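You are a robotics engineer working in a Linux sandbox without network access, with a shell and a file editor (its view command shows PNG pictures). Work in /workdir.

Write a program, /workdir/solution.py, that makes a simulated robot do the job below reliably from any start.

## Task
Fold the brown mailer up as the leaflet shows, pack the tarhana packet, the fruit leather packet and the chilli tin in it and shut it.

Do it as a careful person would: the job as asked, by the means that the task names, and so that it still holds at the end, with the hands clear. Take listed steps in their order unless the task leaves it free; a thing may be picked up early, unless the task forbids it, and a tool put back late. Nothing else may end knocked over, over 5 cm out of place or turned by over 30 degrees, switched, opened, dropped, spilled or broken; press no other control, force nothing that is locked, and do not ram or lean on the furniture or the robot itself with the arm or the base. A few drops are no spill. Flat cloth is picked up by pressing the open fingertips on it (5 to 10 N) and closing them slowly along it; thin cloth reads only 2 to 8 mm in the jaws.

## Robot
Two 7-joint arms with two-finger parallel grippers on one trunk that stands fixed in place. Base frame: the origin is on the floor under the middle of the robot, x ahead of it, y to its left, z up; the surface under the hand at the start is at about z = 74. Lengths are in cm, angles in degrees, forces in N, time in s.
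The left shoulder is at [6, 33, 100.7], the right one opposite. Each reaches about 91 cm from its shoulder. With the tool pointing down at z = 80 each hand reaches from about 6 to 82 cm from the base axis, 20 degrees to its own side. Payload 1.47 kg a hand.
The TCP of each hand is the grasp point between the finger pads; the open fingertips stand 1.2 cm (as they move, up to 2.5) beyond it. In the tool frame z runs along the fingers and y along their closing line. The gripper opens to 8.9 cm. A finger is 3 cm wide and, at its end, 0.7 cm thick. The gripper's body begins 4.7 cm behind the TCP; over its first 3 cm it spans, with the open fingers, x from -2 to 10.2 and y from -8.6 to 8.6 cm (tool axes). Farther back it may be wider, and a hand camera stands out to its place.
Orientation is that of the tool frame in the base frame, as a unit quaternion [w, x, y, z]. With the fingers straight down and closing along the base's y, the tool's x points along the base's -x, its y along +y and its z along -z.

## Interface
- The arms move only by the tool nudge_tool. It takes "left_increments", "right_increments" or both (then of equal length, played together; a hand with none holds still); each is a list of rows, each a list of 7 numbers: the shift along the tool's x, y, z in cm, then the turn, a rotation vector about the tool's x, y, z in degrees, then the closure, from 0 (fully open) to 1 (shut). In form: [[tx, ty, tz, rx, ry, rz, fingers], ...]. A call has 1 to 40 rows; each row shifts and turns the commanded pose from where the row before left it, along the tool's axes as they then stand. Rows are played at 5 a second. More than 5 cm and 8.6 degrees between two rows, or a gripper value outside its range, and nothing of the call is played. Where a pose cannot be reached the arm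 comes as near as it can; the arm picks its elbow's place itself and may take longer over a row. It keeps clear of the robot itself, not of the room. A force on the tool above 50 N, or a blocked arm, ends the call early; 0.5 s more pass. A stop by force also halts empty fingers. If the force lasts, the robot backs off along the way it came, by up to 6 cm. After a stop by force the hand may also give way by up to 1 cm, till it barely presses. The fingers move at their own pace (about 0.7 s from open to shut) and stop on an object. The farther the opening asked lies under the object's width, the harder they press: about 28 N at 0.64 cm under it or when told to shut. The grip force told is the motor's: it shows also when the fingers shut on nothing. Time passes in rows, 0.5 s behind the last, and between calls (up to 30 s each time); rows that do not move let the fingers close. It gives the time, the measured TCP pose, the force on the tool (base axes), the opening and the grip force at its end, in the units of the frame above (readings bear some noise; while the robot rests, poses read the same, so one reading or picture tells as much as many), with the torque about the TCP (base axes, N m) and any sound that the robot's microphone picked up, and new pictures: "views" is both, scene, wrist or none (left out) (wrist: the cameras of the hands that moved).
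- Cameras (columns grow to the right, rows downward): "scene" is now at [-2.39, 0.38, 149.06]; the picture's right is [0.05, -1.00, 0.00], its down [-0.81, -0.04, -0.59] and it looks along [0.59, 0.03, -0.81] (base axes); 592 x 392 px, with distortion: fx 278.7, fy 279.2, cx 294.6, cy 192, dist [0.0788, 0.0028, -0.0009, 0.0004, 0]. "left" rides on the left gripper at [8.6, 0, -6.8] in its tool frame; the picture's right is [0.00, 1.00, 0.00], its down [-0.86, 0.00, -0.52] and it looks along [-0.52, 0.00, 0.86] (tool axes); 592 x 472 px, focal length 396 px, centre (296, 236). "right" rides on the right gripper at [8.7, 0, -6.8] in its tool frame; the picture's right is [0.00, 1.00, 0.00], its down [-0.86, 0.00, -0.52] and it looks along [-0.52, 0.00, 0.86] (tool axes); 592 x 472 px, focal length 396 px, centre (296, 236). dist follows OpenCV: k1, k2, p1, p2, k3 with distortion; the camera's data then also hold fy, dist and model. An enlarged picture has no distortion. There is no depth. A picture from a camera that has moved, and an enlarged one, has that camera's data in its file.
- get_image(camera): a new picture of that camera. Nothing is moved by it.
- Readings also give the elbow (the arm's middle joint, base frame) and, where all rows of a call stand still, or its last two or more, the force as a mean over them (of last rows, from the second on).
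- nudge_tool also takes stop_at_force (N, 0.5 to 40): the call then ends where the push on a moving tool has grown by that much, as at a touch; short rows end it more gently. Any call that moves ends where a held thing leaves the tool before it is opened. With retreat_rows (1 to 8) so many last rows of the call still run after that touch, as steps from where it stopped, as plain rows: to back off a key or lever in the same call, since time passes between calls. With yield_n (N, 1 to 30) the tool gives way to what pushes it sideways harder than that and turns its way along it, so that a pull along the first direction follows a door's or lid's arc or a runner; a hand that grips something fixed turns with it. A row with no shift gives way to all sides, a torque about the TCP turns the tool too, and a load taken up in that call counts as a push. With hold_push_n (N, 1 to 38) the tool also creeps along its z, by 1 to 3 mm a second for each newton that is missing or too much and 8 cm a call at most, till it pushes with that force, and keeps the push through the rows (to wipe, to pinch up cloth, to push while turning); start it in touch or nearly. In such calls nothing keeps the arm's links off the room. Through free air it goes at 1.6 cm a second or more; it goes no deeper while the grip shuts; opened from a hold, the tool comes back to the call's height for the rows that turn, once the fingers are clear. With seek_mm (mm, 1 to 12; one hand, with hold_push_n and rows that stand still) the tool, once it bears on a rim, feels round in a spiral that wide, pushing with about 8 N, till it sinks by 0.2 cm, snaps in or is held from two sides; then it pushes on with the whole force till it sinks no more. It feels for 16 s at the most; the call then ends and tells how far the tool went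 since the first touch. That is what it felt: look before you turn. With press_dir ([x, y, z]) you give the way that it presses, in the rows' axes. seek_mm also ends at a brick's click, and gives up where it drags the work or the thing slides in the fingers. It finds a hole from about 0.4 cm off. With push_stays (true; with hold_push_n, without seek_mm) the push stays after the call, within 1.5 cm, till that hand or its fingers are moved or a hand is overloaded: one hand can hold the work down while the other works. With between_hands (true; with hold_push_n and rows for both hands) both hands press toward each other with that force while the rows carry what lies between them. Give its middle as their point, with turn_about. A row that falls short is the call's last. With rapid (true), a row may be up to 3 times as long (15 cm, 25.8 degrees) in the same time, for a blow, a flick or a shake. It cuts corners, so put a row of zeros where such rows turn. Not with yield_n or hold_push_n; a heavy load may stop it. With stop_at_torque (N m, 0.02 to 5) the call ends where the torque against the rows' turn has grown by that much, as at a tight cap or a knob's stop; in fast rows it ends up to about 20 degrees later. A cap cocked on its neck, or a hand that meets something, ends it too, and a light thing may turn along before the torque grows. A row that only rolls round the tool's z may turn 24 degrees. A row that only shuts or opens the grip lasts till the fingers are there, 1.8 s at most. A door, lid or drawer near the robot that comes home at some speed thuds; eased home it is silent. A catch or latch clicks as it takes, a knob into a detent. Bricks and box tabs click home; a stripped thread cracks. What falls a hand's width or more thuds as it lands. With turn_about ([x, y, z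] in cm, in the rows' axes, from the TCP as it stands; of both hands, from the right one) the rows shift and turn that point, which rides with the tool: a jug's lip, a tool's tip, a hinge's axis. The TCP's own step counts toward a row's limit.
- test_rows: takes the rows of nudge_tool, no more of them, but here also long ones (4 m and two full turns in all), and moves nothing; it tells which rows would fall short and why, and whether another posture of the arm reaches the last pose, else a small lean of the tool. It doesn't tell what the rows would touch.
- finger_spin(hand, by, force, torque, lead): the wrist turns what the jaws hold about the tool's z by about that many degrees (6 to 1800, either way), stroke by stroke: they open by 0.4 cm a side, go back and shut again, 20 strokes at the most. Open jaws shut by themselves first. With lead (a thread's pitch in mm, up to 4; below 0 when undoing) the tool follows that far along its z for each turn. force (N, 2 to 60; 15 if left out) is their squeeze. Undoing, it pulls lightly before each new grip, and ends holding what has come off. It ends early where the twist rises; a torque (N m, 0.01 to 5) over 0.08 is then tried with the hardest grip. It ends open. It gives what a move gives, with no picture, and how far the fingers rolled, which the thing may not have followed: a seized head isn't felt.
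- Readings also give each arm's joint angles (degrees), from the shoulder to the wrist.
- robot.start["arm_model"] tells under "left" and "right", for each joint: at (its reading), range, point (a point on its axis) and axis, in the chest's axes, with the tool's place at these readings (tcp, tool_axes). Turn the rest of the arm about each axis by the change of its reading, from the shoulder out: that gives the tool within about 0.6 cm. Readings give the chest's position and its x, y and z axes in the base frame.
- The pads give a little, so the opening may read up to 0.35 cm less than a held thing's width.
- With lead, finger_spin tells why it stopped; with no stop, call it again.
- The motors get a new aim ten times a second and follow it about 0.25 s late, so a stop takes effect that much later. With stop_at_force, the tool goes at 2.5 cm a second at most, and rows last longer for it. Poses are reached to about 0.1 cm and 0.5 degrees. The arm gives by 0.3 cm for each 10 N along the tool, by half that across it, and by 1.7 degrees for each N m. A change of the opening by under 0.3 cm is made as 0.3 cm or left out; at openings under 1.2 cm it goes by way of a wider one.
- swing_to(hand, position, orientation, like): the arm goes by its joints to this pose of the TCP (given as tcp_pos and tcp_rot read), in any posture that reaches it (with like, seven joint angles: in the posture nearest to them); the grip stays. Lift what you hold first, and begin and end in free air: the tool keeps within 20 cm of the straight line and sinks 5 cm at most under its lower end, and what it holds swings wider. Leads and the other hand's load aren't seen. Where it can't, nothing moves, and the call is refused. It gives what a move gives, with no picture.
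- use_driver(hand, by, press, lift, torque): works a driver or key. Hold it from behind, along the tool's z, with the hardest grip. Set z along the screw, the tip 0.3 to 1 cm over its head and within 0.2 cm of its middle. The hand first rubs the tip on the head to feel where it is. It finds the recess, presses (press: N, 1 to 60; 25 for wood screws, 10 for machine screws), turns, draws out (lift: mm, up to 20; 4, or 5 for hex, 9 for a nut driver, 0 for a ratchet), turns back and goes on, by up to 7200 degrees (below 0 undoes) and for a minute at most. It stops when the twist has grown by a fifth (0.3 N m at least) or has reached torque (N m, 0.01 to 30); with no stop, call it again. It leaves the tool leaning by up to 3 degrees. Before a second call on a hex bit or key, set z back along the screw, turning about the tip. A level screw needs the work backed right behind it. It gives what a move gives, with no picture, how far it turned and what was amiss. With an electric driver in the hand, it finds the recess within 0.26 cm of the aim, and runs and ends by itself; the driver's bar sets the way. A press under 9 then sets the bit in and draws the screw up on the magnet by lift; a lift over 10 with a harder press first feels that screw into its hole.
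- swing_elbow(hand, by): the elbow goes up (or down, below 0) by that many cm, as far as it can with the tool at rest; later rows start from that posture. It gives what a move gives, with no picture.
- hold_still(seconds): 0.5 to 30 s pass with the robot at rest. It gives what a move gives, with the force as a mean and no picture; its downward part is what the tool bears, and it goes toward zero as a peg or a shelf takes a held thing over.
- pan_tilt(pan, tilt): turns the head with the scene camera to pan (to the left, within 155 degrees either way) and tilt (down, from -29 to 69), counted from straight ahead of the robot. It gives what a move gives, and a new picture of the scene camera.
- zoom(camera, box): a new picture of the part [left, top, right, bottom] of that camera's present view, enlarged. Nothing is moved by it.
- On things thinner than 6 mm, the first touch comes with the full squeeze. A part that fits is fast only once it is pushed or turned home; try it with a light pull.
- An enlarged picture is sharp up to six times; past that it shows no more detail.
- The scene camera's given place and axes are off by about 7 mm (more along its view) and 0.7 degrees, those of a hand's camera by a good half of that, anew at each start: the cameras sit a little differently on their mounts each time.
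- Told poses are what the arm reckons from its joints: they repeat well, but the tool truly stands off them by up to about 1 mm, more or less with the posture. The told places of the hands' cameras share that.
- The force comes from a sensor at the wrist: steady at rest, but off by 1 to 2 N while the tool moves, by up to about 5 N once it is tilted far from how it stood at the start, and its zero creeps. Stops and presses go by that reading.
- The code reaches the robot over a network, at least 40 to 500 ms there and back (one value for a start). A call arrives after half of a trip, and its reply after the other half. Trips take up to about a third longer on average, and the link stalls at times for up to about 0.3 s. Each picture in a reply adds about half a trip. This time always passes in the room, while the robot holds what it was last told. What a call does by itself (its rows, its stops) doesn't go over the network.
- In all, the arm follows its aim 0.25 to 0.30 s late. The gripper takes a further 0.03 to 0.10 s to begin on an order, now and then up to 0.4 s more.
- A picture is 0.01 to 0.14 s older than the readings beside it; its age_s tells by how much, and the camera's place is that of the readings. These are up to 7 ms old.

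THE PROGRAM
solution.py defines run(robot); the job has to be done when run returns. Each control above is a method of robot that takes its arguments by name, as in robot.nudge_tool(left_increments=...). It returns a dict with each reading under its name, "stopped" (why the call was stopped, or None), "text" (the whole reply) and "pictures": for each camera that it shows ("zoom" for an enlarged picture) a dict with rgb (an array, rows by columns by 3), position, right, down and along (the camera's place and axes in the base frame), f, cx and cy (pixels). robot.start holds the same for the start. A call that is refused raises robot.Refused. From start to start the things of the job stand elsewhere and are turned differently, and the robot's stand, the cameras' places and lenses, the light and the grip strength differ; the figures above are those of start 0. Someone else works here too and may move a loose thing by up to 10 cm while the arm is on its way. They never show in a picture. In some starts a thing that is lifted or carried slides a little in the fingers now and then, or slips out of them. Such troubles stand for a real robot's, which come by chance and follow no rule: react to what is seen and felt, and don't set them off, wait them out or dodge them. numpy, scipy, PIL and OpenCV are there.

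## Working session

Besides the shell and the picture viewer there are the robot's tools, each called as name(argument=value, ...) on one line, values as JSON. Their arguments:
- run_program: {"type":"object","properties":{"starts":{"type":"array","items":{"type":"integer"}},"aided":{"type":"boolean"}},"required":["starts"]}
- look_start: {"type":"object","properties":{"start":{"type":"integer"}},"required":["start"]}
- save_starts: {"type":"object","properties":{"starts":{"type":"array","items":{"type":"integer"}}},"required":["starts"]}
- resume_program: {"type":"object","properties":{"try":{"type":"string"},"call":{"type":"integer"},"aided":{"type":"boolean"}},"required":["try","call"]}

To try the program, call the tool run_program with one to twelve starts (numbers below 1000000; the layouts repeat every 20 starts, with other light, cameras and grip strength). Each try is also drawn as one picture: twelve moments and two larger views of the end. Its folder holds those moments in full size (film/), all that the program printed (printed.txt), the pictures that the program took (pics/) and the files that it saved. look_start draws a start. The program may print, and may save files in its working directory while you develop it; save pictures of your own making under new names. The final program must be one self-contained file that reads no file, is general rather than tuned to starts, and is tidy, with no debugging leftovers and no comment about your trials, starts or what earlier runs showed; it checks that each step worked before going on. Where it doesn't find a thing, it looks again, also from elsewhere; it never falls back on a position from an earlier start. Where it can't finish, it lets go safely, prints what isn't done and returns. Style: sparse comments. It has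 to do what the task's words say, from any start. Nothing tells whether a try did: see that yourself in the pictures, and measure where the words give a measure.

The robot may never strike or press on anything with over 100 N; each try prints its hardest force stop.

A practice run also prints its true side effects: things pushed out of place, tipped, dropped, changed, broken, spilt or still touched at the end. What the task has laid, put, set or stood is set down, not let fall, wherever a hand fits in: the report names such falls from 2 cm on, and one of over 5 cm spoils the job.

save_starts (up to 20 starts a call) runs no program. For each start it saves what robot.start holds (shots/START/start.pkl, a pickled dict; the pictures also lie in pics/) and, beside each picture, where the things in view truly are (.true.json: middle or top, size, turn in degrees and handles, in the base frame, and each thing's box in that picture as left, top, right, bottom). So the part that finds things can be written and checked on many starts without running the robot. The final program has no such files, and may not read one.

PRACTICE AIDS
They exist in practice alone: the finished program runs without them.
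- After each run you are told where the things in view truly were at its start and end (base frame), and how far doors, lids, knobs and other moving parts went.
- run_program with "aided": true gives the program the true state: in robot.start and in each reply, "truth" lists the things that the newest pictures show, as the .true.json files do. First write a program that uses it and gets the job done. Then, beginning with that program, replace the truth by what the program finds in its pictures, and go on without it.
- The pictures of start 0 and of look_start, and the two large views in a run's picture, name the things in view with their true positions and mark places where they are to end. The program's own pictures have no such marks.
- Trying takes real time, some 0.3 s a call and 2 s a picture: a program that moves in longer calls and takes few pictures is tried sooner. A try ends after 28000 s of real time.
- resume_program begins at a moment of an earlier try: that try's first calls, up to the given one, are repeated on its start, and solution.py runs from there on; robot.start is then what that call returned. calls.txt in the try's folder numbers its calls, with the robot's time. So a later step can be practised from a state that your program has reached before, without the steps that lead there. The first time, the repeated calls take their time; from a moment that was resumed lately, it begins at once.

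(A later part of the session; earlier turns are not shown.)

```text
truly, at the start (base frame, cm): brown mailer middle [55.0, 6.4, 74.1], turned 138.0 degrees; tarhana packet middle [50.7, 37.3, 75.4], turned 120.0 degrees; brown mailer inside top [54.7, 6.1, 74.3], turned 138.0 degrees; fruit leather packet middle [67.9, 26.2, 75.0], turned -11.0 degrees; chilli tin middle [52.3, -30.0, 75.5], turned -174.0 degrees; brown mailer lid middle [43.2, -6.7, 74.1], turned to -0.0 degrees (shut 90.0, open 0.0); brown mailer back wall middle [49.1, -0.2, 74.1], turned to -0.0 degrees (shut 90.0, open 0.0); brown mailer left lid wing middle [50.7, -13.7, 74.1], turned to 0.0 degrees (shut 90.0, open 0.0); brown mailer tuck flap middle [37.6, -13.0, 74.1], turned to -0.0 degrees (shut 90.0, open 0.0); brown mailer left back ear middle [57.9, -7.9, 74.1], turned to 0.0 degrees (shut 90.0, open 0.0); brown mailer right lid wing middle [35.5, 0.0, 74.1], turned to 0.0 degrees (shut 90.0, open 0.0); brown mailer right back ear middle [40.4, 7.7, 74.1], turned to 0.0 degrees (shut 90.0, open 0.0); brown mailer right inner wall middle [41.5, 18.6, 74.1], turned to 0.0 degrees (shut 90.0, open 0.0); brown mailer right wall top middle [43.7, 16.6, 74.1], turned to 0.0 degrees (shut 90.0, open 0.0); brown mailer right outer wall middle [46.0, 14.5, 74.1], turned to 0.0 degrees (shut 90.0, open 0.0); brown mailer left outer wall middle [64.0, -1.7, 74.1], turned to 0.0 degrees (shut 90.0, open 0.0)
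truly, at the end (base frame, cm): brown mailer middle [45.8, -0.1, 74.1], turned -95.0 degrees; fruit leather packet middle [46.7, 2.0, 78.1], turned 175.0 degrees; brown mailer right wall top middle [45.0, -9.1, 79.7], turned to 89.0 degrees (shut 90.0, open 0.0); brown mailer right outer wall middle [45.0, -9.4, 76.9], turned to 89.5 degrees (shut 90.0, open 0.0); brown mailer right lid wing middle [45.0, -8.2, 77.4], turned to 90.7 degrees (shut 90.0, open 0.0); brown mailer right inner wall middle [45.1, -8.7, 77.0], turned to 90.2 degrees (shut 90.0, open 0.0); brown mailer right front ear middle [41.6, -8.8, 76.8], turned to 89.5 degrees (shut 90.0, open 0.0); brown mailer left wall top middle [46.5, 8.9, 79.7], turned to 88.0 degrees (shut 90.0, open 0.0); brown mailer lid middle [45.8, -0.1, 79.4], turned to 90.9 degrees (shut 90.0, open 0.0); brown mailer left front ear middle [43.0, 9.2, 76.8], turned to 89.5 degrees (shut 90.0, open 0.0); brown mailer left outer wall middle [46.5, 9.3, 76.9], turned to 89.5 degrees (shut 90.0, open 0.0); brown mailer left lid wing middle [46.4, 8.0, 77.4], turned to 92.4 degrees (shut 90.0, open 0.0); brown mailer left inner wall middle [46.5, 8.6, 77.0], turned to 91.3 degrees (shut 90.0, open 0.0); brown mailer back wall middle [51.8, -0.6, 76.9], turned to 91.3 degrees (shut 90.0, open 0.0); brown mailer tuck flap middle [39.9, 0.4, 76.8], turned to 88.6 degrees (shut 90.0, open 0.0); brown mailer front wall middle [39.6, 0.4, 76.9], turned to 89.2 degrees (shut 90.0, open 0.0)
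truly, parts that move: brown mailer lid turns from 90 (shut) to 0 (open) degrees: -0 at the start, -37.2 to 90.9 on the way, 90.9 at the end; brown mailer back wall turns from 90 (shut) to 0 (open) degrees: -0 at the start, -0 to 158.2 on the way, 91.3 at the end; brown mailer left lid wing turns from 90 (shut) to 0 (open) degrees: 0 at the start, 0 to 158.7 on the way, 92.4 at the end; brown mailer tuck flap turns from 90 (shut) to 0 (open) degrees: -0 at the start, -0.6 to 108.1 on the way, 88.6 at the end; brown mailer left back ear turns from 90 (shut) to 0 (open) degrees: 0 at the start, -65.1 to 142.6 on the way, 89.5 at the end; brown mailer right lid wing turns from 90 (shut) to 0 (open) degrees: 0 at the start, 0 to 155.6 on the way, 90.7 at the end; brown mailer right back ear turns from 90 (shut) to 0 (open) degrees: 0 at the start, -65.1 to 142.3 on the way, 89.5 at the end; brown mailer right inner wall turns from 90 (shut) to 0 (open) degrees: 0 at the start, 0 to 108.2 on the way, 90.2 at the end
[48 81s] FAILED clear_table Stuck('the fruit leather packet slipped out of the fingers') park:922/check_load:864
[481 922s] END close_lid

start 349: the program ran to its end; ended at 1009 s after 511 calls; force stops 0; side effects: none; picture: runs/071_start349/film.png
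truly, at the start (base frame, cm): brown mailer middle [46.3, -6.0, 74.1], turned -75.0 degrees; tarhana packet middle [51.0, 23.7, 75.4], turned 28.0 degrees; brown mailer inside top [46.7, -5.9, 74.3], turned -75.0 degrees; fruit leather packet middle [73.5, 17.0, 75.0], turned 143.0 degrees; chilli tin middle [64.3, -34.0, 75.5], turned 50.0 degrees; brown mailer right front ear middle [40.9, -19.6, 74.1], turned to -0.0 degrees (shut 90.0, open 0.0); brown mailer left inner wall middle [41.5, 11.6, 74.1], turned to 0.0 degrees (shut 90.0, open 0.0); brown mailer right outer wall middle [49.4, -17.7, 74.1], turned to 0.0 degrees (shut 90.0, open 0.0); brown mailer left wall top middle [42.3, 8.6, 74.1], turned to 0.0 degrees (shut 90.0, open 0.0); brown mailer right wall top middle [50.2, -20.7, 74.1], turned to 0.0 degrees (shut 90.0, open 0.0); brown mailer left outer wall middle [43.1, 5.7, 74.1], turned to 0.0 degrees (shut 90.0, open 0.0); brown mailer left front ear middle [34.8, 3.0, 74.1], turned to -0.0 degrees (shut 90.0, open 0.0); brown mailer right inner wall middle [51.0, -23.6, 74.1], turned to 0.0 degrees (shut 90.0, open 0.0); brown mailer front wall middle [37.7, -8.3, 74.1], turned to 0.0 degrees (shut 90.0, open 0.0); brown mailer left back ear middle [51.7, 7.6, 74.1], turned to 0.0 degrees (shut 90.0, open 0.0); brown mailer right back ear middle [57.8, -15.1, 74.1], turned to 0.0 degrees (shut 90.0, open 0.0)
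truly, at the end (base frame, cm): brown mailer middle [43.9, -0.1, 74.1], turned -91.0 degrees; fruit leather packet middle [44.6, 2.2, 78.1], turned -1.0 degrees; brown mailer right wall top middle [43.7, -9.1, 79.7], turned to 85.2 degrees (shut 90.0, open 0.0); brown mailer right outer wall middle [43.7, -9.5, 76.9], turned to 89.5 degrees (shut 90.0, open 0.0); brown mailer right lid wing middle [43.7, -8.3, 77.4], turned to 90.5 degrees (shut 90.0, open 0.0); brown mailer right inner wall middle [43.7, -8.8, 77.0], turned to 94.0 degrees (shut 90.0, open 0.0); brown mailer right front ear middle [40.3, -9.1, 76.8], turned to 89.5 degrees (shut 90.0, open 0.0); brown mailer left wall top middle [44.1, 8.9, 79.7], turned to 87.5 degrees (shut 90.0, open 0.0); brown mailer lid middle [43.9, -0.1, 79.4], turned to 91.0 degrees (shut 90.0, open 0.0); brown mailer left outer wall middle [44.1, 9.2, 76.9], turned to 89.5 degrees (shut 90.0, open 0.0); brown mailer left front ear middle [40.6, 9.0, 76.8], turned to 89.5 degrees (shut 90.0, open 0.0); brown mailer left lid wing middle [44.0, 8.1, 77.4], turned to 90.1 degrees (shut 90.0, open 0.0); brown mailer left inner wall middle [44.1, 8.5, 77.0], turned to 91.7 degrees (shut 90.0, open 0.0); brown mailer back wall middle [50.0, -0.2, 76.9], turned to 91.2 degrees (shut 90.0, open 0.0); brown mailer tuck flap middle [38.0, 0.0, 76.8], turned to 88.6 degrees (shut 90.0, open 0.0); brown mailer front wall middle [37.7, 0.0, 76.9], turned to 89.2 degrees (shut 90.0, open 0.0)
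truly, parts that move: brown mailer right front ear turns from 90 (shut) to 0 (open) degrees: -0 at the start, -10.5 to 150.4 on the way, 89.5 at the end; brown mailer left inner wall turns from 90 (shut) to 0 (open) degrees: 0 at the start, 0 to 107.7 on the way, 91.7 at the end; brown mailer right outer wall turns from 90 (shut) to 0 (open) degrees: 0 at the start, 0 to 90.5 on the way, 89.5 at the end; brown mailer left wall top turns from 90 (shut) to 0 (open) degrees: 0 at the start, 0 to 98.4 on the way, 87.5 at the end; brown mailer right wall top turns from 90 (shut) to 0 (open) degrees: 0 at the start, -0.1 to 88.7 on the way, 85.2 at the end; brown mailer left outer wall turns from 90 (shut) to 0 (open) degrees: 0 at the start, -0.1 to 90.5 on the way, 89.5 at the end; brown mailer left front ear turns from 90 (shut) to 0 (open) degrees: -0 at the start, -10.5 to 147.7 on the way, 89.5 at the end; brown mailer right inner wall turns from 90 (shut) to 0 (open) degrees: 0 at the start, 0 to 109.5 on the way, 94 at the end
[312 644s] FAILED pack chilli tin Stuck('the chilli tin slipped out of the fingers') fetch:1403/check_load:864
[511 1009s] END close_lid

start 350: the program ran to its end; ended at 793 s after 456 calls; force stops 0; side effects: none; picture: runs/071_start350/film.png
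truly, at the start (base frame, cm): brown mailer middle [69.1, -6.6, 74.1], turned 120.0 degrees; tarhana packet middle [48.2, 31.5, 75.4], turned -71.0 degrees; brown mailer inside top [68.8, -6.8, 74.3], turned 120.0 degrees; fruit leather packet middle [70.7, 34.9, 75.0], turned 178.0 degrees; chilli tin middle [60.0, -33.3, 75.5], turned -8.0 degrees; brown mailer tuck flap middle [46.5, -19.5, 74.1], turned to -0.0 degrees (shut 90.0, open 0.0); brown mailer lid middle [53.8, -15.3, 74.1], turned to -0.0 degrees (shut 90.0, open 0.0); brown mailer right lid wing middle [48.6, -6.5, 74.1], turned to 0.0 degrees (shut 90.0, open 0.0); brown mailer left lid wing middle [58.7, -24.3, 74.1], turned to 0.0 degrees (shut 90.0, open 0.0); brown mailer back wall middle [61.4, -11.0, 74.1], turned to -0.0 degrees (shut 90.0, open 0.0); brown mailer right back ear middle [55.7, -0.7, 74.1], turned to 0.0 degrees (shut 90.0, open 0.0); brown mailer left back ear middle [67.3, -21.1, 74.1], turned to 0.0 degrees (shut 90.0, open 0.0); brown mailer right outer wall middle [63.1, 3.9, 74.1], turned to 0.0 degrees (shut 90.0, open 0.0); brown mailer right inner wall middle [60.1, 9.3, 74.1], turned to 0.0 degrees (shut 90.0, open 0.0); brown mailer right wall top middle [61.6, 6.6, 74.1], turned to 0.0 degrees (shut 90.0, open 0.0); brown mailer left outer wall middle [75.1, -17.1, 74.1], turned to 0.0 degrees (shut 90.0, open 0.0)
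truly, at the end (base frame, cm): brown mailer middle [46.0, 0.4, 74.1], turned -90.0 degrees; tarhana packet middle [60.5, 38.4, 75.4], turned -63.0 degrees; brown mailer inside top [46.4, 0.4, 74.3], turned -90.0 degrees; fruit leather packet middle [49.6, 45.4, 75.0], turned -168.0 degrees; chilli tin middle [49.5, -41.0, 75.5], turned -19.0 degrees; brown mailer left lid wing middle [53.6, 10.7, 85.7], turned to 0.0 degrees (shut 90.0, open 0.0); brown mailer right lid wing middle [53.6, -9.8, 85.7], turned to 0.8 degrees (shut 90.0, open 0.0); brown mailer right inner wall middle [46.0, -10.9, 80.2], turned to 57.9 degrees (shut 90.0, open 0.0); brown mailer right wall top middle [46.0, -13.0, 78.2], turned to 41.0 degrees (shut 90.0, open 0.0); brown mailer left inner wall middle [46.0, 18.6, 74.2], turned to 0.0 degrees (shut 90.0, open 0.0); brown mailer tuck flap middle [54.7, 0.4, 93.9], turned to 0.1 degrees (shut 90.0, open 0.0); brown mailer left front ear middle [42.1, 9.6, 77.2], turned to 85.7 degrees (shut 90.0, open 0.0); brown mailer left wall top middle [46.0, 15.6, 74.2], turned to 0.6 degrees (shut 90.0, open 0.0); brown mailer right front ear middle [42.1, -8.8, 77.2], turned to 85.8 degrees (shut 90.0, open 0.0); brown mailer right outer wall middle [46.0, -10.9, 76.0], turned to 42.3 degrees (shut 90.0, open 0.0); brown mailer left back ear middle [49.8, 9.8, 77.1], turned to 81.9 degrees (shut 90.0, open 0.0)
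truly, parts that move: brown mailer tuck flap turns from 90 (shut) to 0 (open) degrees: -0 at the start, -0 to 0.1 on the way, 0.1 at the end; brown mailer lid turns from 90 (shut) to 0 (open) degrees: -0 at the start, -1.4 to 5.1 on the way, -0.3 at the end; brown mailer right lid wing turns from 90 (shut) to 0 (open) degrees: 0 at the start, 0 to 12.4 on the way, 0.8 at the end; brown mailer left lid wing turns from 90 (shut) to 0 (open) degrees: 0 at the start, 0 to 0 on the way, 0 at the end; brown mailer back wall turns from 90 (shut) to 0 (open) degrees: -0 at the start, -0 to 157.9 on the way, 82.8 at the end; brown mailer right back ear turns from 90 (shut) to 0 (open) degrees: 0 at the start, -64.2 to 148.6 on the way, 84.8 at the end; brown mailer left back ear turns from 90 (shut) to 0 (open) degrees: 0 at the start, -64.2 to 142.3 on the way, 81.9 at the end; brown mailer right outer wall turns from 90 (shut) to 0 (open) degrees: 0 at the start, 0 to 90.6 on the way, 42.3 at the end
[315 608s] FAILED fold_side right Stuck('the fingers do not go over the right wall') straddle:1294
[337 642s] FAILED fold_side right Stuck('the right hand cannot reach the work') roll_in:1267/ready:642/ready:571
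[356 665s] FAILED fold_side right Stuck('the right hand cannot reach the work') roll_in:1267/ready:642/ready:571
[375 689s] FAILED fold_side right Stuck('the right hand cannot reach the work') roll_in:1267/ready:642/ready:571
[394 712s] FAILED fold_side right Stuck('the right hand cannot reach the work') roll_in:1267/ready:642/ready:571
[413 736s] FAILED fold_side right Stuck('the right hand cannot reach the work') roll_in:1267/ready:642/ready:571
[432 760s] FAILED fold_side right Stuck('the right hand cannot reach the work') roll_in:1267/ready:642/ready:571
[451 783s] FAILED fold_side right Stuck('the right hand cannot reach the work') roll_in:1267/ready:642/ready:571
[456 792s] END fold_side right

start 351: the program ran to its end; ended at 1130 s after 535 calls; force stops 0; side effects: none; picture: runs/071_start351/film.png
truly, at the start (base frame, cm): brown mailer middle [66.7, 9.8, 74.1], turned 65.0 degrees; tarhana packet middle [62.8, 37.6, 75.4], turned -151.0 degrees; brown mailer inside top [66.3, 9.9, 74.3], turned 65.0 degrees; fruit leather packet middle [83.5, 41.2, 75.0], turned 130.0 degrees; chilli tin middle [77.0, -17.3, 75.5], turned 127.0 degrees; brown mailer left inner wall middle [58.9, -6.7, 74.1], turned to 0.0 degrees (shut 90.0, open 0.0); brown mailer left back ear middle [53.7, 2.9, 74.1], turned to 0.0 degrees (shut 90.0, open 0.0); brown mailer left wall top middle [60.2, -4.0, 74.1], turned to 0.0 degrees (shut 90.0, open 0.0); brown mailer tuck flap middle [43.2, 20.9, 74.1], turned to -0.0 degrees (shut 90.0, open 0.0); brown mailer left lid wing middle [46.2, 8.2, 74.1], turned to 0.0 degrees (shut 90.0, open 0.0); brown mailer left outer wall middle [61.5, -1.2, 74.1], turned to 0.0 degrees (shut 90.0, open 0.0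); brown mailer lid middle [50.8, 17.3, 74.1], turned to -0.0 degrees (shut 90.0, open 0.0); brown mailer right lid wing middle [55.0, 26.6, 74.1], turned to 0.0 degrees (shut 90.0, open 0.0); brown mailer left front ear middle [69.6, -4.6, 74.1], turned to -0.0 degrees (shut 90.0, open 0.0); brown mailer back wall middle [58.6, 13.6, 74.1], turned to -0.0 degrees (shut 90.0, open 0.0); brown mailer right back ear middle [63.8, 24.1, 74.1], turned to 0.0 degrees (shut 90.0, open 0.0)
truly, at the end (base frame, cm): brown mailer middle [56.0, 0.1, 74.1], turned -92.0 degrees; fruit leather packet middle [57.1, 2.4, 78.1], turned -2.0 degrees; brown mailer right wall top middle [55.7, -9.0, 79.7], turned to 86.8 degrees (shut 90.0, open 0.0); brown mailer right outer wall middle [55.7, -9.3, 76.9], turned to 89.5 degrees (shut 90.0, open 0.0); brown mailer right lid wing middle [55.7, -8.1, 77.4], turned to 92.1 degrees (shut 90.0, open 0.0); brown mailer right inner wall middle [55.8, -8.6, 77.0], turned to 92.4 degrees (shut 90.0, open 0.0); brown mailer right front ear middle [52.3, -8.8, 76.8], turned to 89.5 degrees (shut 90.0, open 0.0); brown mailer left wall top middle [56.3, 9.1, 79.7], turned to 87.1 degrees (shut 90.0, open 0.0); brown mailer lid middle [56.1, 0.1, 79.4], turned to 90.8 degrees (shut 90.0, open 0.0); brown mailer left front ear middle [52.8, 9.2, 76.8], turned to 89.5 degrees (shut 90.0, open 0.0); brown mailer left outer wall middle [56.3, 9.4, 76.9], turned to 89.5 degrees (shut 90.0, open 0.0); brown mailer left lid wing middle [56.2, 8.3, 77.4], turned to 89.9 degrees (shut 90.0, open 0.0); brown mailer left inner wall middle [56.3, 8.7, 77.0], turned to 92.2 degrees (shut 90.0, open 0.0); brown mailer back wall middle [62.1, -0.1, 76.9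], turned to 91.3 degrees (shut 90.0, open 0.0); brown mailer tuck flap middle [50.1, 0.3, 76.8], turned to 88.7 degrees (shut 90.0, open 0.0); brown mailer front wall middle [49.8, 0.3, 76.9], turned to 89.1 degrees (shut 90.0, open 0.0)
truly, parts that move: brown mailer left inner wall turns from 90 (shut) to 0 (open) degrees: 0 at the start, 0 to 109 on the way, 92.2 at the end; brown mailer left back ear turns from 90 (shut) to 0 (open) degrees: 0 at the start, -62.1 to 140.2 on the way, 89.5 at the end; brown mailer left wall top turns from 90 (shut) to 0 (open) degrees: 0 at the start, 0 to 99.1 on the way, 87.1 at the end; brown mailer tuck flap turns from 90 (shut) to 0 (open) degrees: -0 at the start, -0.5 to 109.2 on the way, 88.7 at the end; brown mailer left lid wing turns from 90 (shut) to 0 (open) degrees: 0 at the start, 0 to 153.9 on the way, 89.9 at the end; brown mailer left outer wall turns from 90 (shut) to 0 (open) degrees: 0 at the start, -0.1 to 90.5 on the way, 89.5 at the end; brown mailer lid turns from 90 (shut) to 0 (open) degrees: -0 at the start, -38.6 to 90.8 on the way, 90.8 at the end; brown mailer right lid wing turns from 90 (shut) to 0 (open) degrees: 0 at the start, 0 to 157.5 on the way, 92.1 at the end
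[461 997s] FAILED crease_flap Stuck('the right hand cannot reach the work') ready:642/ready:571
[465 1003s] FAILED crease_flap Stuck('the right hand cannot reach the work') ready:642/ready:571
[469 1008s] FAILED crease_flap Stuck('the right hand cannot reach the work') ready:642/ready:571
[473 1012s] FAILED crease_flap Stuck('the right hand cannot reach the work') ready:642/ready:571
[477 1017s] FAILED crease_flap Stuck('the right hand cannot reach the work') ready:642/ready:571
[481 1021s] FAILED crease_flap Stuck('the right hand cannot reach the work') ready:642/ready:571
[485 1026s] FAILED crease_flap Stuck('the right hand cannot reach the work') ready:642/ready:571
[535 1129s] END close_lid
```

```bash
cd /workdir && wc -l src/*.py && cat src/c_arms.py && cat src/f_fold.py
```

```text
  129 src/a_geo.py
  268 src/b_see.py
  194 src/c_arms.py
  287 src/d_bench.py
  163 src/e_open.py
  285 src/f_fold.py
  294 src/g_shut.py
 1620 total


WIDE = 8.9


def tip_depth(gap):
    """How far the fingertips stand beyond the TCP at this opening."""
    return np.sqrt(5.5 ** 2 - (gap / 2 - .89) ** 2) - 3


def shoulder(hand):
    return vec(6, -33 * SIDE[hand], TABLE)


def wait(rows):
    return [(None, None, None)] * rows


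def grip(gap, rows=4):
    return [(None, None, gap)] + wait(rows)


class Arms:
    """Moves the hands through way points (TCP, tool axes, opening); None keeps a part as it is."""

    def __init__(self, robot):
        self.robot, self.read, self.clicks = robot, dict(robot.start), 0
        self.gap = {hand: min(self.opening(hand), WIDE) for hand in SIDE}
        self.sync()

    def note(self, reply):
        self.read.update(reply)
        self.clicks += str(reply.get('heard')).count('click')
        return reply

    def pose(self, hand):
        w, x, y, z = self.read[hand + '_tcp_rot']
        return vec(*self.read[hand + '_tcp_pos']), Rotation.from_quat([x, y, z, w]).as_matrix()

    def opening(self, hand):
        return self.read[hand + '_opening']

    def force(self, hand):
        return vec(*self.read[hand + '_ft_force'])

    def joints(self, hand):
        return vec(*self.read[hand + '_joint angles'])

    def sync(self):
        self.aim = {hand: self.pose(hand) for hand in SIDE}

    def steps(self, hand, way, step, turn):
        (p, R), gap, out = self.aim[hand], self.gap[hand], []
        for point in way:
            q, S, g = (old if new is None else new for old, new in zip((p, R, gap), point))
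            r = turn_between(R, S)
            n = max(1, int(np.ceil(max(np.linalg.norm(q - p) / step, np.linalg.norm(r) / turn) - 1e-6)))
            out += [(p + (q - p) * f, R @ cv2.Rodrigues(np.radians(r * f))[0], gap + (g - gap) * f)
                    for f in np.arange(1, n + 1) / n]
            p, R, gap = q, S, g
        return out

    def play(self, ways, step=3., turn=8., spare=3, **options):
        """Runs the ways of one or both hands; gives the reason if a force stopped them."""
        paths = {hand: self.steps(hand, way, step, turn) for hand, way in ways.items()}
        count = max(map(len, paths.values()))
        for first in range(0, count, 40):
            rows, last = {}, min(first + 40, count) - 1
            for hand, path in paths.items():
                rows[hand + '_increments'] = []
                for k in range(first, last + 1):
                    (p, R), (q, S, gap) = self.aim[hand], path[min(k, len(path) - 1)]
                    closure = np.clip(1 - gap / WIDE, 0, 1)
                    rows[hand + '_increments'].append([*map(float, (*(R.T @ (q - p)), *turn_between(R, S), closure))])
                    self.aim[hand], self.gap[hand] = (q, S), gap
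            aims = {hand: [(*self.aim[hand], None)] for hand in SIDE}
            stopped = self.note(self.robot.nudge_tool(**rows, **options))['stopped']
            short = [hand for hand in paths if self.lags(hand)]
            if stopped:
                self.sync()
                row = re.search(r'row (\d+)', stopped)
                last = min(last, first + int(row.group(1)) - 1) if row else last
                self.gap.update({hand: path[min(last, len(path) - 1)][2] for hand, path in paths.items()})
                if 'left the tool' not in stopped or not spare:
                    return stopped
            elif short:
                self.aim.update({hand: self.pose(hand) for hand in short})
                if not spare:
                    raise Stuck('the %s hand fell short of its way' % short[0])
            if stopped or short:
                aims.update({hand: path[min(last, len(path) - 1):] for hand, path in paths.items()})
                return self.play(aims, min(step, 1.5) + .01, turn, spare - 1, **options)

    def lags(self, hand):
        """Whether the hand stands farther from its aim than the arm's give explains."""
        (p, R), (q, S) = self.aim[hand], self.pose(hand)
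        return (np.linalg.norm(p - q) > .7 + np.linalg.norm(self.force(hand)) / 18
                or np.linalg.norm(turn_between(R, S)) > 6)

    def move(self, hand, *way, **options):
        stopped = self.play({hand: way}, **options)
        if stopped and 'stop_at_force' not in options:
            raise Stuck('the %s hand stopped: %s' % (hand, stopped))
        return stopped

    def shift(self, hand, by, rows=0, **options):
        return self.move(hand, (self.aim[hand][0] + by, None, None), *wait(rows), **options)

    def rest(self, seconds):
        self.note(self.robot.hold_still(seconds=seconds))

    def chain(self, hand, angles):
        model, R, t = self.robot.start['arm_model'][hand], np.eye(3), vec(*self.robot.start['chest position'])
        points, axes = [], []
        for angle, at, point, axis in zip(angles, model['at'], np.array(model['point']), np.array(model['axis'])):
            points.append(R @ point + t)
            axes.append(R @ axis)
            S = rot(axis, angle - at)
            R, t = R @ S, R @ (point - S @ point) + t
        return R @ model['tcp'] + t, R @ np.array(model['tool_axes']).T, np.array(points), np.array(axes)

    def posture(self, hand, p, R, rolls=(-120, 0, 120)):
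        """Joint angles, with the elbow up and clear of their limits, that reach this pose; else None."""
        low, high = np.array(self.robot.start['arm_model'][hand]['range'], float).T
        high[3] -= 6
        best = None
        for twist in (0, 60, -60):
            for roll in rolls:
                q = vec(30, 10, 0, 115, twist, 60, roll)
                for _ in range(40):
                    t, S, points, axes = self.chain(hand, q)
                    error = np.r_[(p - t) / 20, cv2.Rodrigues(R @ S.T)[0].ravel()]
                    if abs(error).max() < 2e-3:
                        cost = 3 * (q[6] / 175) ** 4 + (q[4] / 120) ** 2 + (q[5] < 0) + 2 * (q[5] < -40)
                        best = (cost, q) if best is None or cost < best[0] else best
                        break
                    J = np.vstack([np.cross(axes, t - points).T / 20, axes.T])
                    J[:, 2] = 0
                    d = J.T @ np.linalg.solve(J @ J.T + 1e-3 * np.eye(6), error)
                    q = np.clip(q + np.degrees(d) * min(1, .5 / (abs(d).max() + 1e-9)), low + 2, high - 2)
            if best and best[0] < .7:
                break

    def swing(self, hand, p, R, angles=None):
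        angles = self.posture(hand, p, R) if angles is None else angles
        x, y, z, w = map(float, Rotation.from_matrix(R).as_quat())
        like = {} if angles is None else {'like': angles.tolist()}
        for goal in (p, p + 2 * UP, p + 4 * UP):
            try:
                reply = self.robot.swing_to(hand=hand, position=goal.tolist(), orientation=[w, x, y, z], **like)
            except self.robot.Refused:
                continue
            self.note(reply)
            self.sync()
            if reply['stopped']:
                raise Stuck('the %s hand stopped: %s' % (hand, reply['stopped']))
            return
        raise Stuck('the %s hand finds no way to the work' % hand)

    def rise(self, hand, height):
        p = self.aim[hand][0]
        if p[2] < TABLE + height - .5:
            self.move(hand, (vec(p[0], p[1], TABLE + height), None, None), step=4.5)

    def ready(self, hand, point, via):
        """Takes up the posture for a way point at `via`, well above the work, and goes there."""
        p, R, gap = point
        here = self.aim[hand][0]
        self.move(hand, (.6 * vec(here[0], here[1], max(here[2], via[2] - 6)) + .4 * via, None, gap),
                  (via, None, gap), step=4.5)
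        goal = self.posture(hand, p, R)
        if goal is None:
            raise Stuck('the %s hand cannot reach the work' % hand)
        self.swing(hand, via, R, self.posture(hand, via, R, [goal[6]]))
        self.move(hand, point, step=4.5)

    def travel(self, hand, p, R, gap=None):
        """A straight move that rolls the hand the way round that its last joint allows."""
        goal = self.posture(hand, p, R)
        if goal is None:
            raise Stuck('the %s hand cannot reach the work' % hand)
        p0, R0 = self.aim[hand]
        wanted = (goal[6] - self.joints(hand)[6]) * SIDE[hand]
        roll = wanted + wrap(bearing(R0.T @ R[:, 0]) - wanted)
        rest = np.radians(turn_between(R0 @ rot(UP, roll), R))
        self.move(hand, *[(p0 + (p - p0) * f, R0 @ rot(UP, roll * f) @ cv2.Rodrigues(rest * f)[0], gap)
                          for f in np.arange(1, 7) / 6], step=4.5, turn=8.4)

    def touch(self, hand, point, force=2.5, above=1., below=.6):
        """Comes down on a way point until something is felt; tells whether it was."""
        p, R, gap = point
        self.move(hand, (p + UP * above, R, gap))
        return bool(self.move(hand, (p - UP * below, R, gap), step=.3, stop_at_force=force))


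DOWN = lean(0, Y, -Y)


class Folder(Layout):
    """Folds the walls. A crease springs back by about two fifths, so each is bent well past square."""

    def middle(self):
        return vec(np.clip(self.edge + 8.5, 44, max(56, self.edge + 7.5)), 0, -90)

    def pinch_front(self, hand, angle=89, along=6., slant=.18):
        """Takes the front wall as a handle, at `angle`, and draws the mailer to the middle; gives the grip's pose."""
        s = SIDE[hand]
        hinge, out, _, _ = panel('front', {'front': angle})
        p, R = hinge + 3 * out + along * s * X, orient(-out - slant * s * X, s * X)
        early = panel('front', {'front': self.angles['front']})[1] - out
        self.ready(hand, self.tip(p + 6 * out + 5 * early, R, 4))
        self.confirm()
        self.arms.move(hand, self.tip(p + .5 * out + 4 * early, R, 4), step=2)
        self.arms.move(hand, self.tip(p, R), *wait(4))
        self.check_pinch(hand)
        self.pose = self.middle()
        self.arms.move(hand, self.tip(p + .1 * UP, R), self.tip(p, R), step=1.5, turn=2)
        return p, R

    def check_pinch(self, hand):
        if self.arms.opening(hand) < .15:
            raise Stuck('the card is not between the fingers')

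    def unpinch(self, hand, p, R):
        self.arms.move(hand, self.tip(p + .6 * UP, R, 3), *wait(3), self.tip(p + vec(0, -.5, 7), R, 3))

    def raise_front(self):
        """Ramps the overhanging front wall up on the side of a finger."""
        self.locate({'front': 0}, {'front': 81})
        if self.angles['front']:
            return
        self.square_up()
        hand = 'right' if self.pose[1] > 0 else 'left'
        holder, s, arms = OTHER[hand], SIDE[hand], self.arms
        press, R = lean(40, s * X, -s * X), lean(35, Y, Y)

        def under(angle):
            return bear('front', {'front': angle}, R, 4.2, 3.5 * s, key=(1.55, 0, 0))

        start = under(0) - .9 * R[:, 0]
        self.ready(holder, self.tip((-8 * s, 6, 14), press, WIDE))
        self.ready(hand, self.tip(start - 10 * R[:, 2], R))
        self.confirm()
        self.hold(holder, self.tip((0, 6.5, 1.1), press, WIDE), 1.1)
        arms.move(hand, self.tip(start, R), step=1)
        arms.move(hand, *[self.tip(under(a), R) for a in range(-5, 146, 5)], step=.6)
        arms.rest(8)
        arms.move(hand, *[self.tip(under(a), R) for a in range(140, 59, -10)], self.tip((6 * s, -12, 10), R), step=2)
        arms.move(holder, self.tip((-2 * s, 6.5, 4), press, WIDE))
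        self.retire(hand, holder)
        self.locate({'front': 81}, {'front': 0})
        if not self.angles['front']:
            raise Stuck('the front wall still lies flat')

    def raise_back(self):
        """Lifts the blank by its front wall to get a finger under a wing, and swings the lid up by it."""
        arms, gap = self.arms, 5.
        low, flat, press = lean(48, -X, Y), lean(75, -X, Y), lean(35, X, -X)
        finger = np.sign(low[0, 1])
        key = vec(0, finger * gap / 2, 0)

        def under(angle):
            R = rot(X, min(.75 * (angle - 12), 72)) @ flat
            return self.tip(bear('right wing', {'back': angle}, R, 2.1, .9, gap, key, finger=finger), R, gap)

        self.measure_back()
        start = self.angles['back']
        if start < 55:
            p, R = self.pinch_front('left', 82, 4.2, 0)
            if start < 20:
                self.ready('right', self.tip((22, 18.5, 6), low, gap, key))
                arms.move('left', self.tip(p + max(0, 8.5 - .8 * start) * UP, R), step=2)
                arms.move('right', self.tip((16, 18.5, .6), low, gap, key), self.tip((11, 18.5, .6), low, gap, key),
                          self.tip((10.3, 18.3, 3), flat, gap, key), step=1.5)
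                self.check_pinch('left')
                arms.move('left', self.tip(p, R), step=2)
            else:
                q, S, _ = under(start - 7)
                self.ready('right', (q + self.way(9, 0, 2), S, gap))
                arms.move('right', (q + self.way(4, 0, 0), S, gap), (q, S, gap), step=1.5)
            self.unpinch('left', p, R)
            arms.move('left', self.tip((-2, -.5, 9), press), self.tip((-2, -.5, 3), press))
            arms.move('left', self.tip((-2, -.5, .1), press), step=.4)
            arms.move('right', *map(under, np.arange(max(20, start), 101, 5)), *wait(4),
                      *map(under, range(95, 54, -5)), step=1.2)
            arms.move('left', self.tip((-4, -.5, 8), press), self.tip((-13.5, -1.5, 8), press))
            self.hold('left', self.tip((-13.5, -1.5, 1.1), press), 1.1)
            arms.move('right', *map(under, range(55, 136, 5)), *wait(10), *map(under, range(130, 64, -5)), step=1.2)
            arms.shift('right', self.way(7, 0, 0))
            arms.move('left', self.tip((-14, -1.5, 4), press))
            self.retire(*SIDE)
            self.angles['back'] = 72
            self.measure_back()
        if self.angles['back'] < 55:
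            raise Stuck('the back wall did not come up')

    def measure_back(self):
        self.locate({}, *({'back': angle} for angle in range(0, 106, 5)), free=['back'])

    def set_back(self):
        """The side walls roll over the ears only if the back wall rests at least square."""
        self.measure_back()
        for top in (164, 166, 169, 172):
            if self.angles['back'] < 91:
                self.overbend_back(top)
        if self.angles['back'] < 87:
            raise Stuck('the back wall does not stay up')

    def overbend_back(self, top):
        """Tips the lid forward from behind, then bears on the back wall itself."""
        arms, press, key = self.arms, lean(35, X, -X), vec(-1.4, 0, 0)

        def behind(angle, out, along=-2.5, clear=0):
            R = lean(np.interp(angle, [70, 110], [20, 0]), Y, Y)
            hinge, e, _, normal = panel('back', {'back': angle})
            points = (finger_points(0) - key) @ R.T
            depth = (points[out + points @ e < 22.2] @ normal).max() + CARD / 2 + clear
            return self.tip(hinge + out * e + along * X - depth * normal, R, 0, key)

        first = self.angles['back'] - 6
        p, R, _ = behind(first, 20.3, 2, 1)
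        self.ready('right', (p + self.way(16, 0, 1), R, 0))
        self.ready('left', self.tip((-15, -1.5, 8), press))
        self.confirm()
        self.hold('left', self.tip((-13.5, -1.5, 1.1), press), 1.1)
        arms.move('right', (p, R, 0), *[behind(a, 20.3, 2) for a in np.linspace(first, 125, 11)],
                  behind(125, 12), behind(128, 4.6), *[behind(a, 4.6) for a in (132, 136, 140)], step=1.8)
        arms.move('right', *[behind(a, 4.6) for a in np.linspace(140, top, 12)], step=.3)
        arms.rest(10)
        arms.move('right', *[behind(a, 4.6) for a in np.linspace(top, 128, 9)], behind(125, 12),
                  *[behind(a, 20.3, 2) for a in range(125, 74, -5)], step=2)
        arms.shift('right', 6 * UP)
        arms.move('left', self.tip((-14, -1.5, 4), press))
        self.retire(*SIDE)
        self.angles.update({'back': 94, 'left back ear': -35, 'right back ear': -35})
        self.measure_back()

    def fold_ears(self, hand, top=152):
        arms, s, holder = self.arms, SIDE[hand], OTHER[hand]
        front, back, R = hand + ' front ear', hand + ' back ear', lean(55, -s * X, -Y)
        self.locate(free=['back'])
        held = self.pinch_front(holder)
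        ears = [(ear, f) for ear, f in ((front, 1), (back, -1)) if self.angles[ear] < 70]
        for ear, f in ears:
            def outside(angle, clear=0.):
                out = np.interp(angle, [60, 100, 125, 150], [4.3, 3.2, 3.2, 4])
                key = (1.3 * f * np.clip((90 - angle) / 20, -1, 1), 0, 0)
                return bear(ear, {**self.angles, 'front': 89, ear: angle}, R, out, .8 * f, key=key, clear=clear)

            first = self.angles[ear] - 5
            start = outside(first, 1.)
            if ear == ears[0][0]:
                self.ready(hand, self.tip(start + vec(7 * s, 0, 5), R))
            arms.move(hand, self.tip(start + vec(5 * s, 0, 2), R), self.tip(start, R), step=2.5)
            arms.move(hand, *[self.tip(outside(a), R) for a in (*np.arange(first, top, 10), top)], *wait(2), step=1)
            arms.rest(4)
            arms.move(hand, *[self.tip(outside(a), R) for a in np.arange(top, 69, -10)], step=1.5)
            arms.shift(hand, self.way(7 * s, 0, 2))
        self.unpinch(holder, *held)
        self.retire(hand, holder)
        self.locate(*({front: a, back: b} for a in (88, 0) for b in (88, -35, 0)), side=hand)
        if min(self.angles[front], self.angles[back]) < 70:
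            raise Stuck('an ear on the %s still stands out' % hand)

    def side_angles(self, hand, outer, top, inner):
        return {hand + ' outer': outer, hand + ' top': top, hand + ' inner': inner}

    def crease_side(self, hand, p, held):
        """Lifts the box a little to get a finger under the side flap, stands that up and starts its roll."""
        arms, s, gap, along = self.arms, SIDE[hand], 4.5, -2.3
        R = lean(45, -s * X, -Y)
        finger = np.sign(s * R[0, 1])
        key = vec(0, finger * gap / 2, 0)

        def under(*angles):
            return self.tip(bear(hand + ' inner', self.side_angles(hand, *angles), R, 3.8, along, gap, key,
                                 finger=finger), R, gap)

        self.ready(hand, self.tip((25 * s, along, 8), R, gap, key))
        arms.move(OTHER[hand], self.tip(p + 3.5 * UP, held), step=2)
        arms.move(hand, *[self.tip((u * s, along, .5), R, gap, key) for u in (24, 19.3)], step=1.5)
        self.check_pinch(OTHER[hand])
        arms.move(OTHER[hand], self.tip(p, held), step=1.5)
        arms.move(hand, *[under(a, 0, 0) for a in range(15, 91, 5)], *wait(4),
                  *[under(90, .6 * a, .4 * a) for a in range(10, 111, 10)], *wait(5), step=1)
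        arms.move(hand, *[under(90, .6 * a, .4 * a) for a in range(100, 49, -10)],
                  *[under(a, 30, 15) for a in range(85, 39, -5)], step=1.5)
        arms.shift(hand, self.way(4 * s, 0, 4))
        self.angles.update(self.side_angles(hand, 49, 46, 2))

    def roll_in(self, hand, along):
        """Straddles the wall and turns its inner half down into the box."""
        arms, s, inner = self.arms, SIDE[hand], hand + ' inner'

        def axes(slant):
            return rot(UP, -.8 * s * slant) @ lean(slant, -s * X, -Y)

        finger = -np.sign(s * axes(12)[0, 1])

        def against(name, angles, out, gap):
            return self.tip(bear(name, self.side_angles(hand, *angles), axes(12), out, along, gap,
                                 (0, finger * gap / 2, 0), finger=finger), axes(12), gap)

        def astride(total):
            top = min(total - 10, 98)
            hinge, out, side, normal = panel(inner, self.side_angles(hand, 90, top, total - top))
            p = hinge + np.interp(total, [105, 150], [3.9, 4.9]) * out - CARD / 2 * normal + along * side
            slant = np.interp(total, [100, 140], [12, 0])
            gap = (9.47 + np.interp(total, [95, 120], [1, .1]) - s * p[0]) / np.cos(np.radians(slant))
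            return self.tip(p, axes(slant), gap, (0, finger * gap / 2, 0))

        now = vec(*(self.angles[name] for name in self.side_angles(hand, 0, 0, 0)))
        path = [now - (12, 0, 0), *np.linspace(now - (5, 0, 0), (89, *now[1:]), 8)]
        if now[2] < 20:
            path = [against(inner, a, 3.9, 6.2) for a in (*path, *np.linspace(path[-1], (89, 52, 45), 6))]
        else:
            path = [against(hand + ' outer', a, 4.7, 8.5) for a in path]
        p, R, gap = path[0]
        self.ready(hand, (p + self.way(s, 0, 7), R, gap))
        arms.move(hand, path[0], step=2)
        arms.move(hand, *path, *wait(2), step=1)
        if arms.move(hand, *map(astride, (100, 110, 120, 130, 140, 150, 157)), *wait(2), step=.4, stop_at_force=25):
            raise Stuck('the %s wall is in the way of the fingers' % hand)

    def squeeze(self, hand, along):
        """Pinches the foot of the rolled wall, till its tabs stand over their slots."""
        arms, s = self.arms, SIDE[hand]
        arms.move(hand, *[self.tip((s * (9.47 - max(gap, 1) / 2), along, 1), DOWN, gap)
                          for gap in (2.2, 2.2, 1.7, 1.7, 1.3, 1.3, .95, .95, .6)], *wait(3), step=.4)
        # The tabs scrape over the floor; easing the grip lets the inner half ride up on them.
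        for gap in (.6, .6, .6, 0, 0, 0):
            if arms.opening(hand) > 1:
                arms.rest(3)
                arms.move(hand, *grip(arms.opening(hand) + .4, 3), *grip(gap, 4))
        jammed = arms.opening(hand) > 1.1
        arms.move(hand, self.over_wall(hand, along, 1.5, 3), *wait(3), self.over_wall(hand, along, 8, 3))
        if jammed:
            raise Stuck('the %s wall has jammed' % hand)

    def over_wall(self, hand, along, height, gap=0.):
        return self.tip((8.98 * SIDE[hand], along, height), DOWN, gap)

    def straddle(self, hand, along, height):
        self.arms.move(hand, self.over_wall(hand, along, 9, 3), *wait(2), self.over_wall(hand, along, 6.5, 3))
        if self.arms.move(hand, self.over_wall(hand, along, height, 3), step=.5, stop_at_force=8):
            raise Stuck('the fingers do not go over the %s wall' % hand)

    def seat(self, hand, along):
        """Presses on the rolled wall, so that its tabs click into the slots."""
        self.arms.move(hand, self.over_wall(hand, along, 8), *wait(2), self.over_wall(hand, along, 6.4))
        self.arms.move(hand, self.over_wall(hand, along, 4.5), step=.2, stop_at_force=18 + 4 * min(self.failures, 4))
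        self.arms.move(hand, self.over_wall(hand, along, 9))

    def fold_side(self, hand):
        stages = [self.side_angles(hand, *angles) for angles in (
            (90, 90, 90), (48, 55, 46), (48, 55, 62), (49, 46, 2), (49, 65, 4), (49, 0, 0), (0, 0, 0))]
        self.locate({}, *stages, side=hand if self.failures else None)
        arms, held = self.arms, self.pinch_front(OTHER[hand])
        if self.angles[hand + ' top'] < 20:
            self.crease_side(hand, *held)
        if self.angles[hand + ' outer'] < 80:
            along, arms.clicks = (-.8, 1.5, -2)[self.failures % 3], 0
            self.roll_in(hand, along)
            self.squeeze(hand, along)
            self.seat(hand, -1.5)
        else:
            self.ready(hand, self.over_wall(hand, 0, 9))
        for along in (-2.5, .5):
            if arms.clicks < 2:
                self.straddle(hand, along, 2.5)
                self.squeeze(hand, along)
                self.seat(hand, along)
        self.unpinch(OTHER[hand], *held)
        self.retire(*SIDE)
        self.locate(*stages)
        if self.angles[hand + ' outer'] < 80 or (not arms.clicks and self.failures < 4):
            raise Stuck('the tabs of the %s wall did not click in' % hand)
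        self.angles.update(front=90, back=91)
```

```bash
cd /workdir && ls runs | tail -15; ls runs/071_start350; grep -n "== stage" runs/071_start350/log.txt; cat runs/071_start350/printed.txt | tail -20
```

```text
068_start338
069_start338
070_start338
071_start340
071_start341
071_start342
071_start343
071_start344
071_start345
071_start346
071_start347
071_start348
071_start349
071_start350
071_start351
calls.txt
film
film.png
log.txt
pics
pics.pkl
printed.txt
solution.py
[315 608s] FAILED fold_side right Stuck('the fingers do not go over the right wall') straddle:1294
[337 642s] FAILED fold_side right Stuck('the right hand cannot reach the work') roll_in:1267/ready:642/ready:571
[356 665s] FAILED fold_side right Stuck('the right hand cannot reach the work') roll_in:1267/ready:642/ready:571
[375 689s] FAILED fold_side right Stuck('the right hand cannot reach the work') roll_in:1267/ready:642/ready:571
[394 712s] FAILED fold_side right Stuck('the right hand cannot reach the work') roll_in:1267/ready:642/ready:571
[413 736s] FAILED fold_side right Stuck('the right hand cannot reach the work') roll_in:1267/ready:642/ready:571
[432 760s] FAILED fold_side right Stuck('the right hand cannot reach the work') roll_in:1267/ready:642/ready:571
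[451 783s] FAILED fold_side right Stuck('the right hand cannot reach the work') roll_in:1267/ready:642/ready:571
[456 792s] END fold_side right
```

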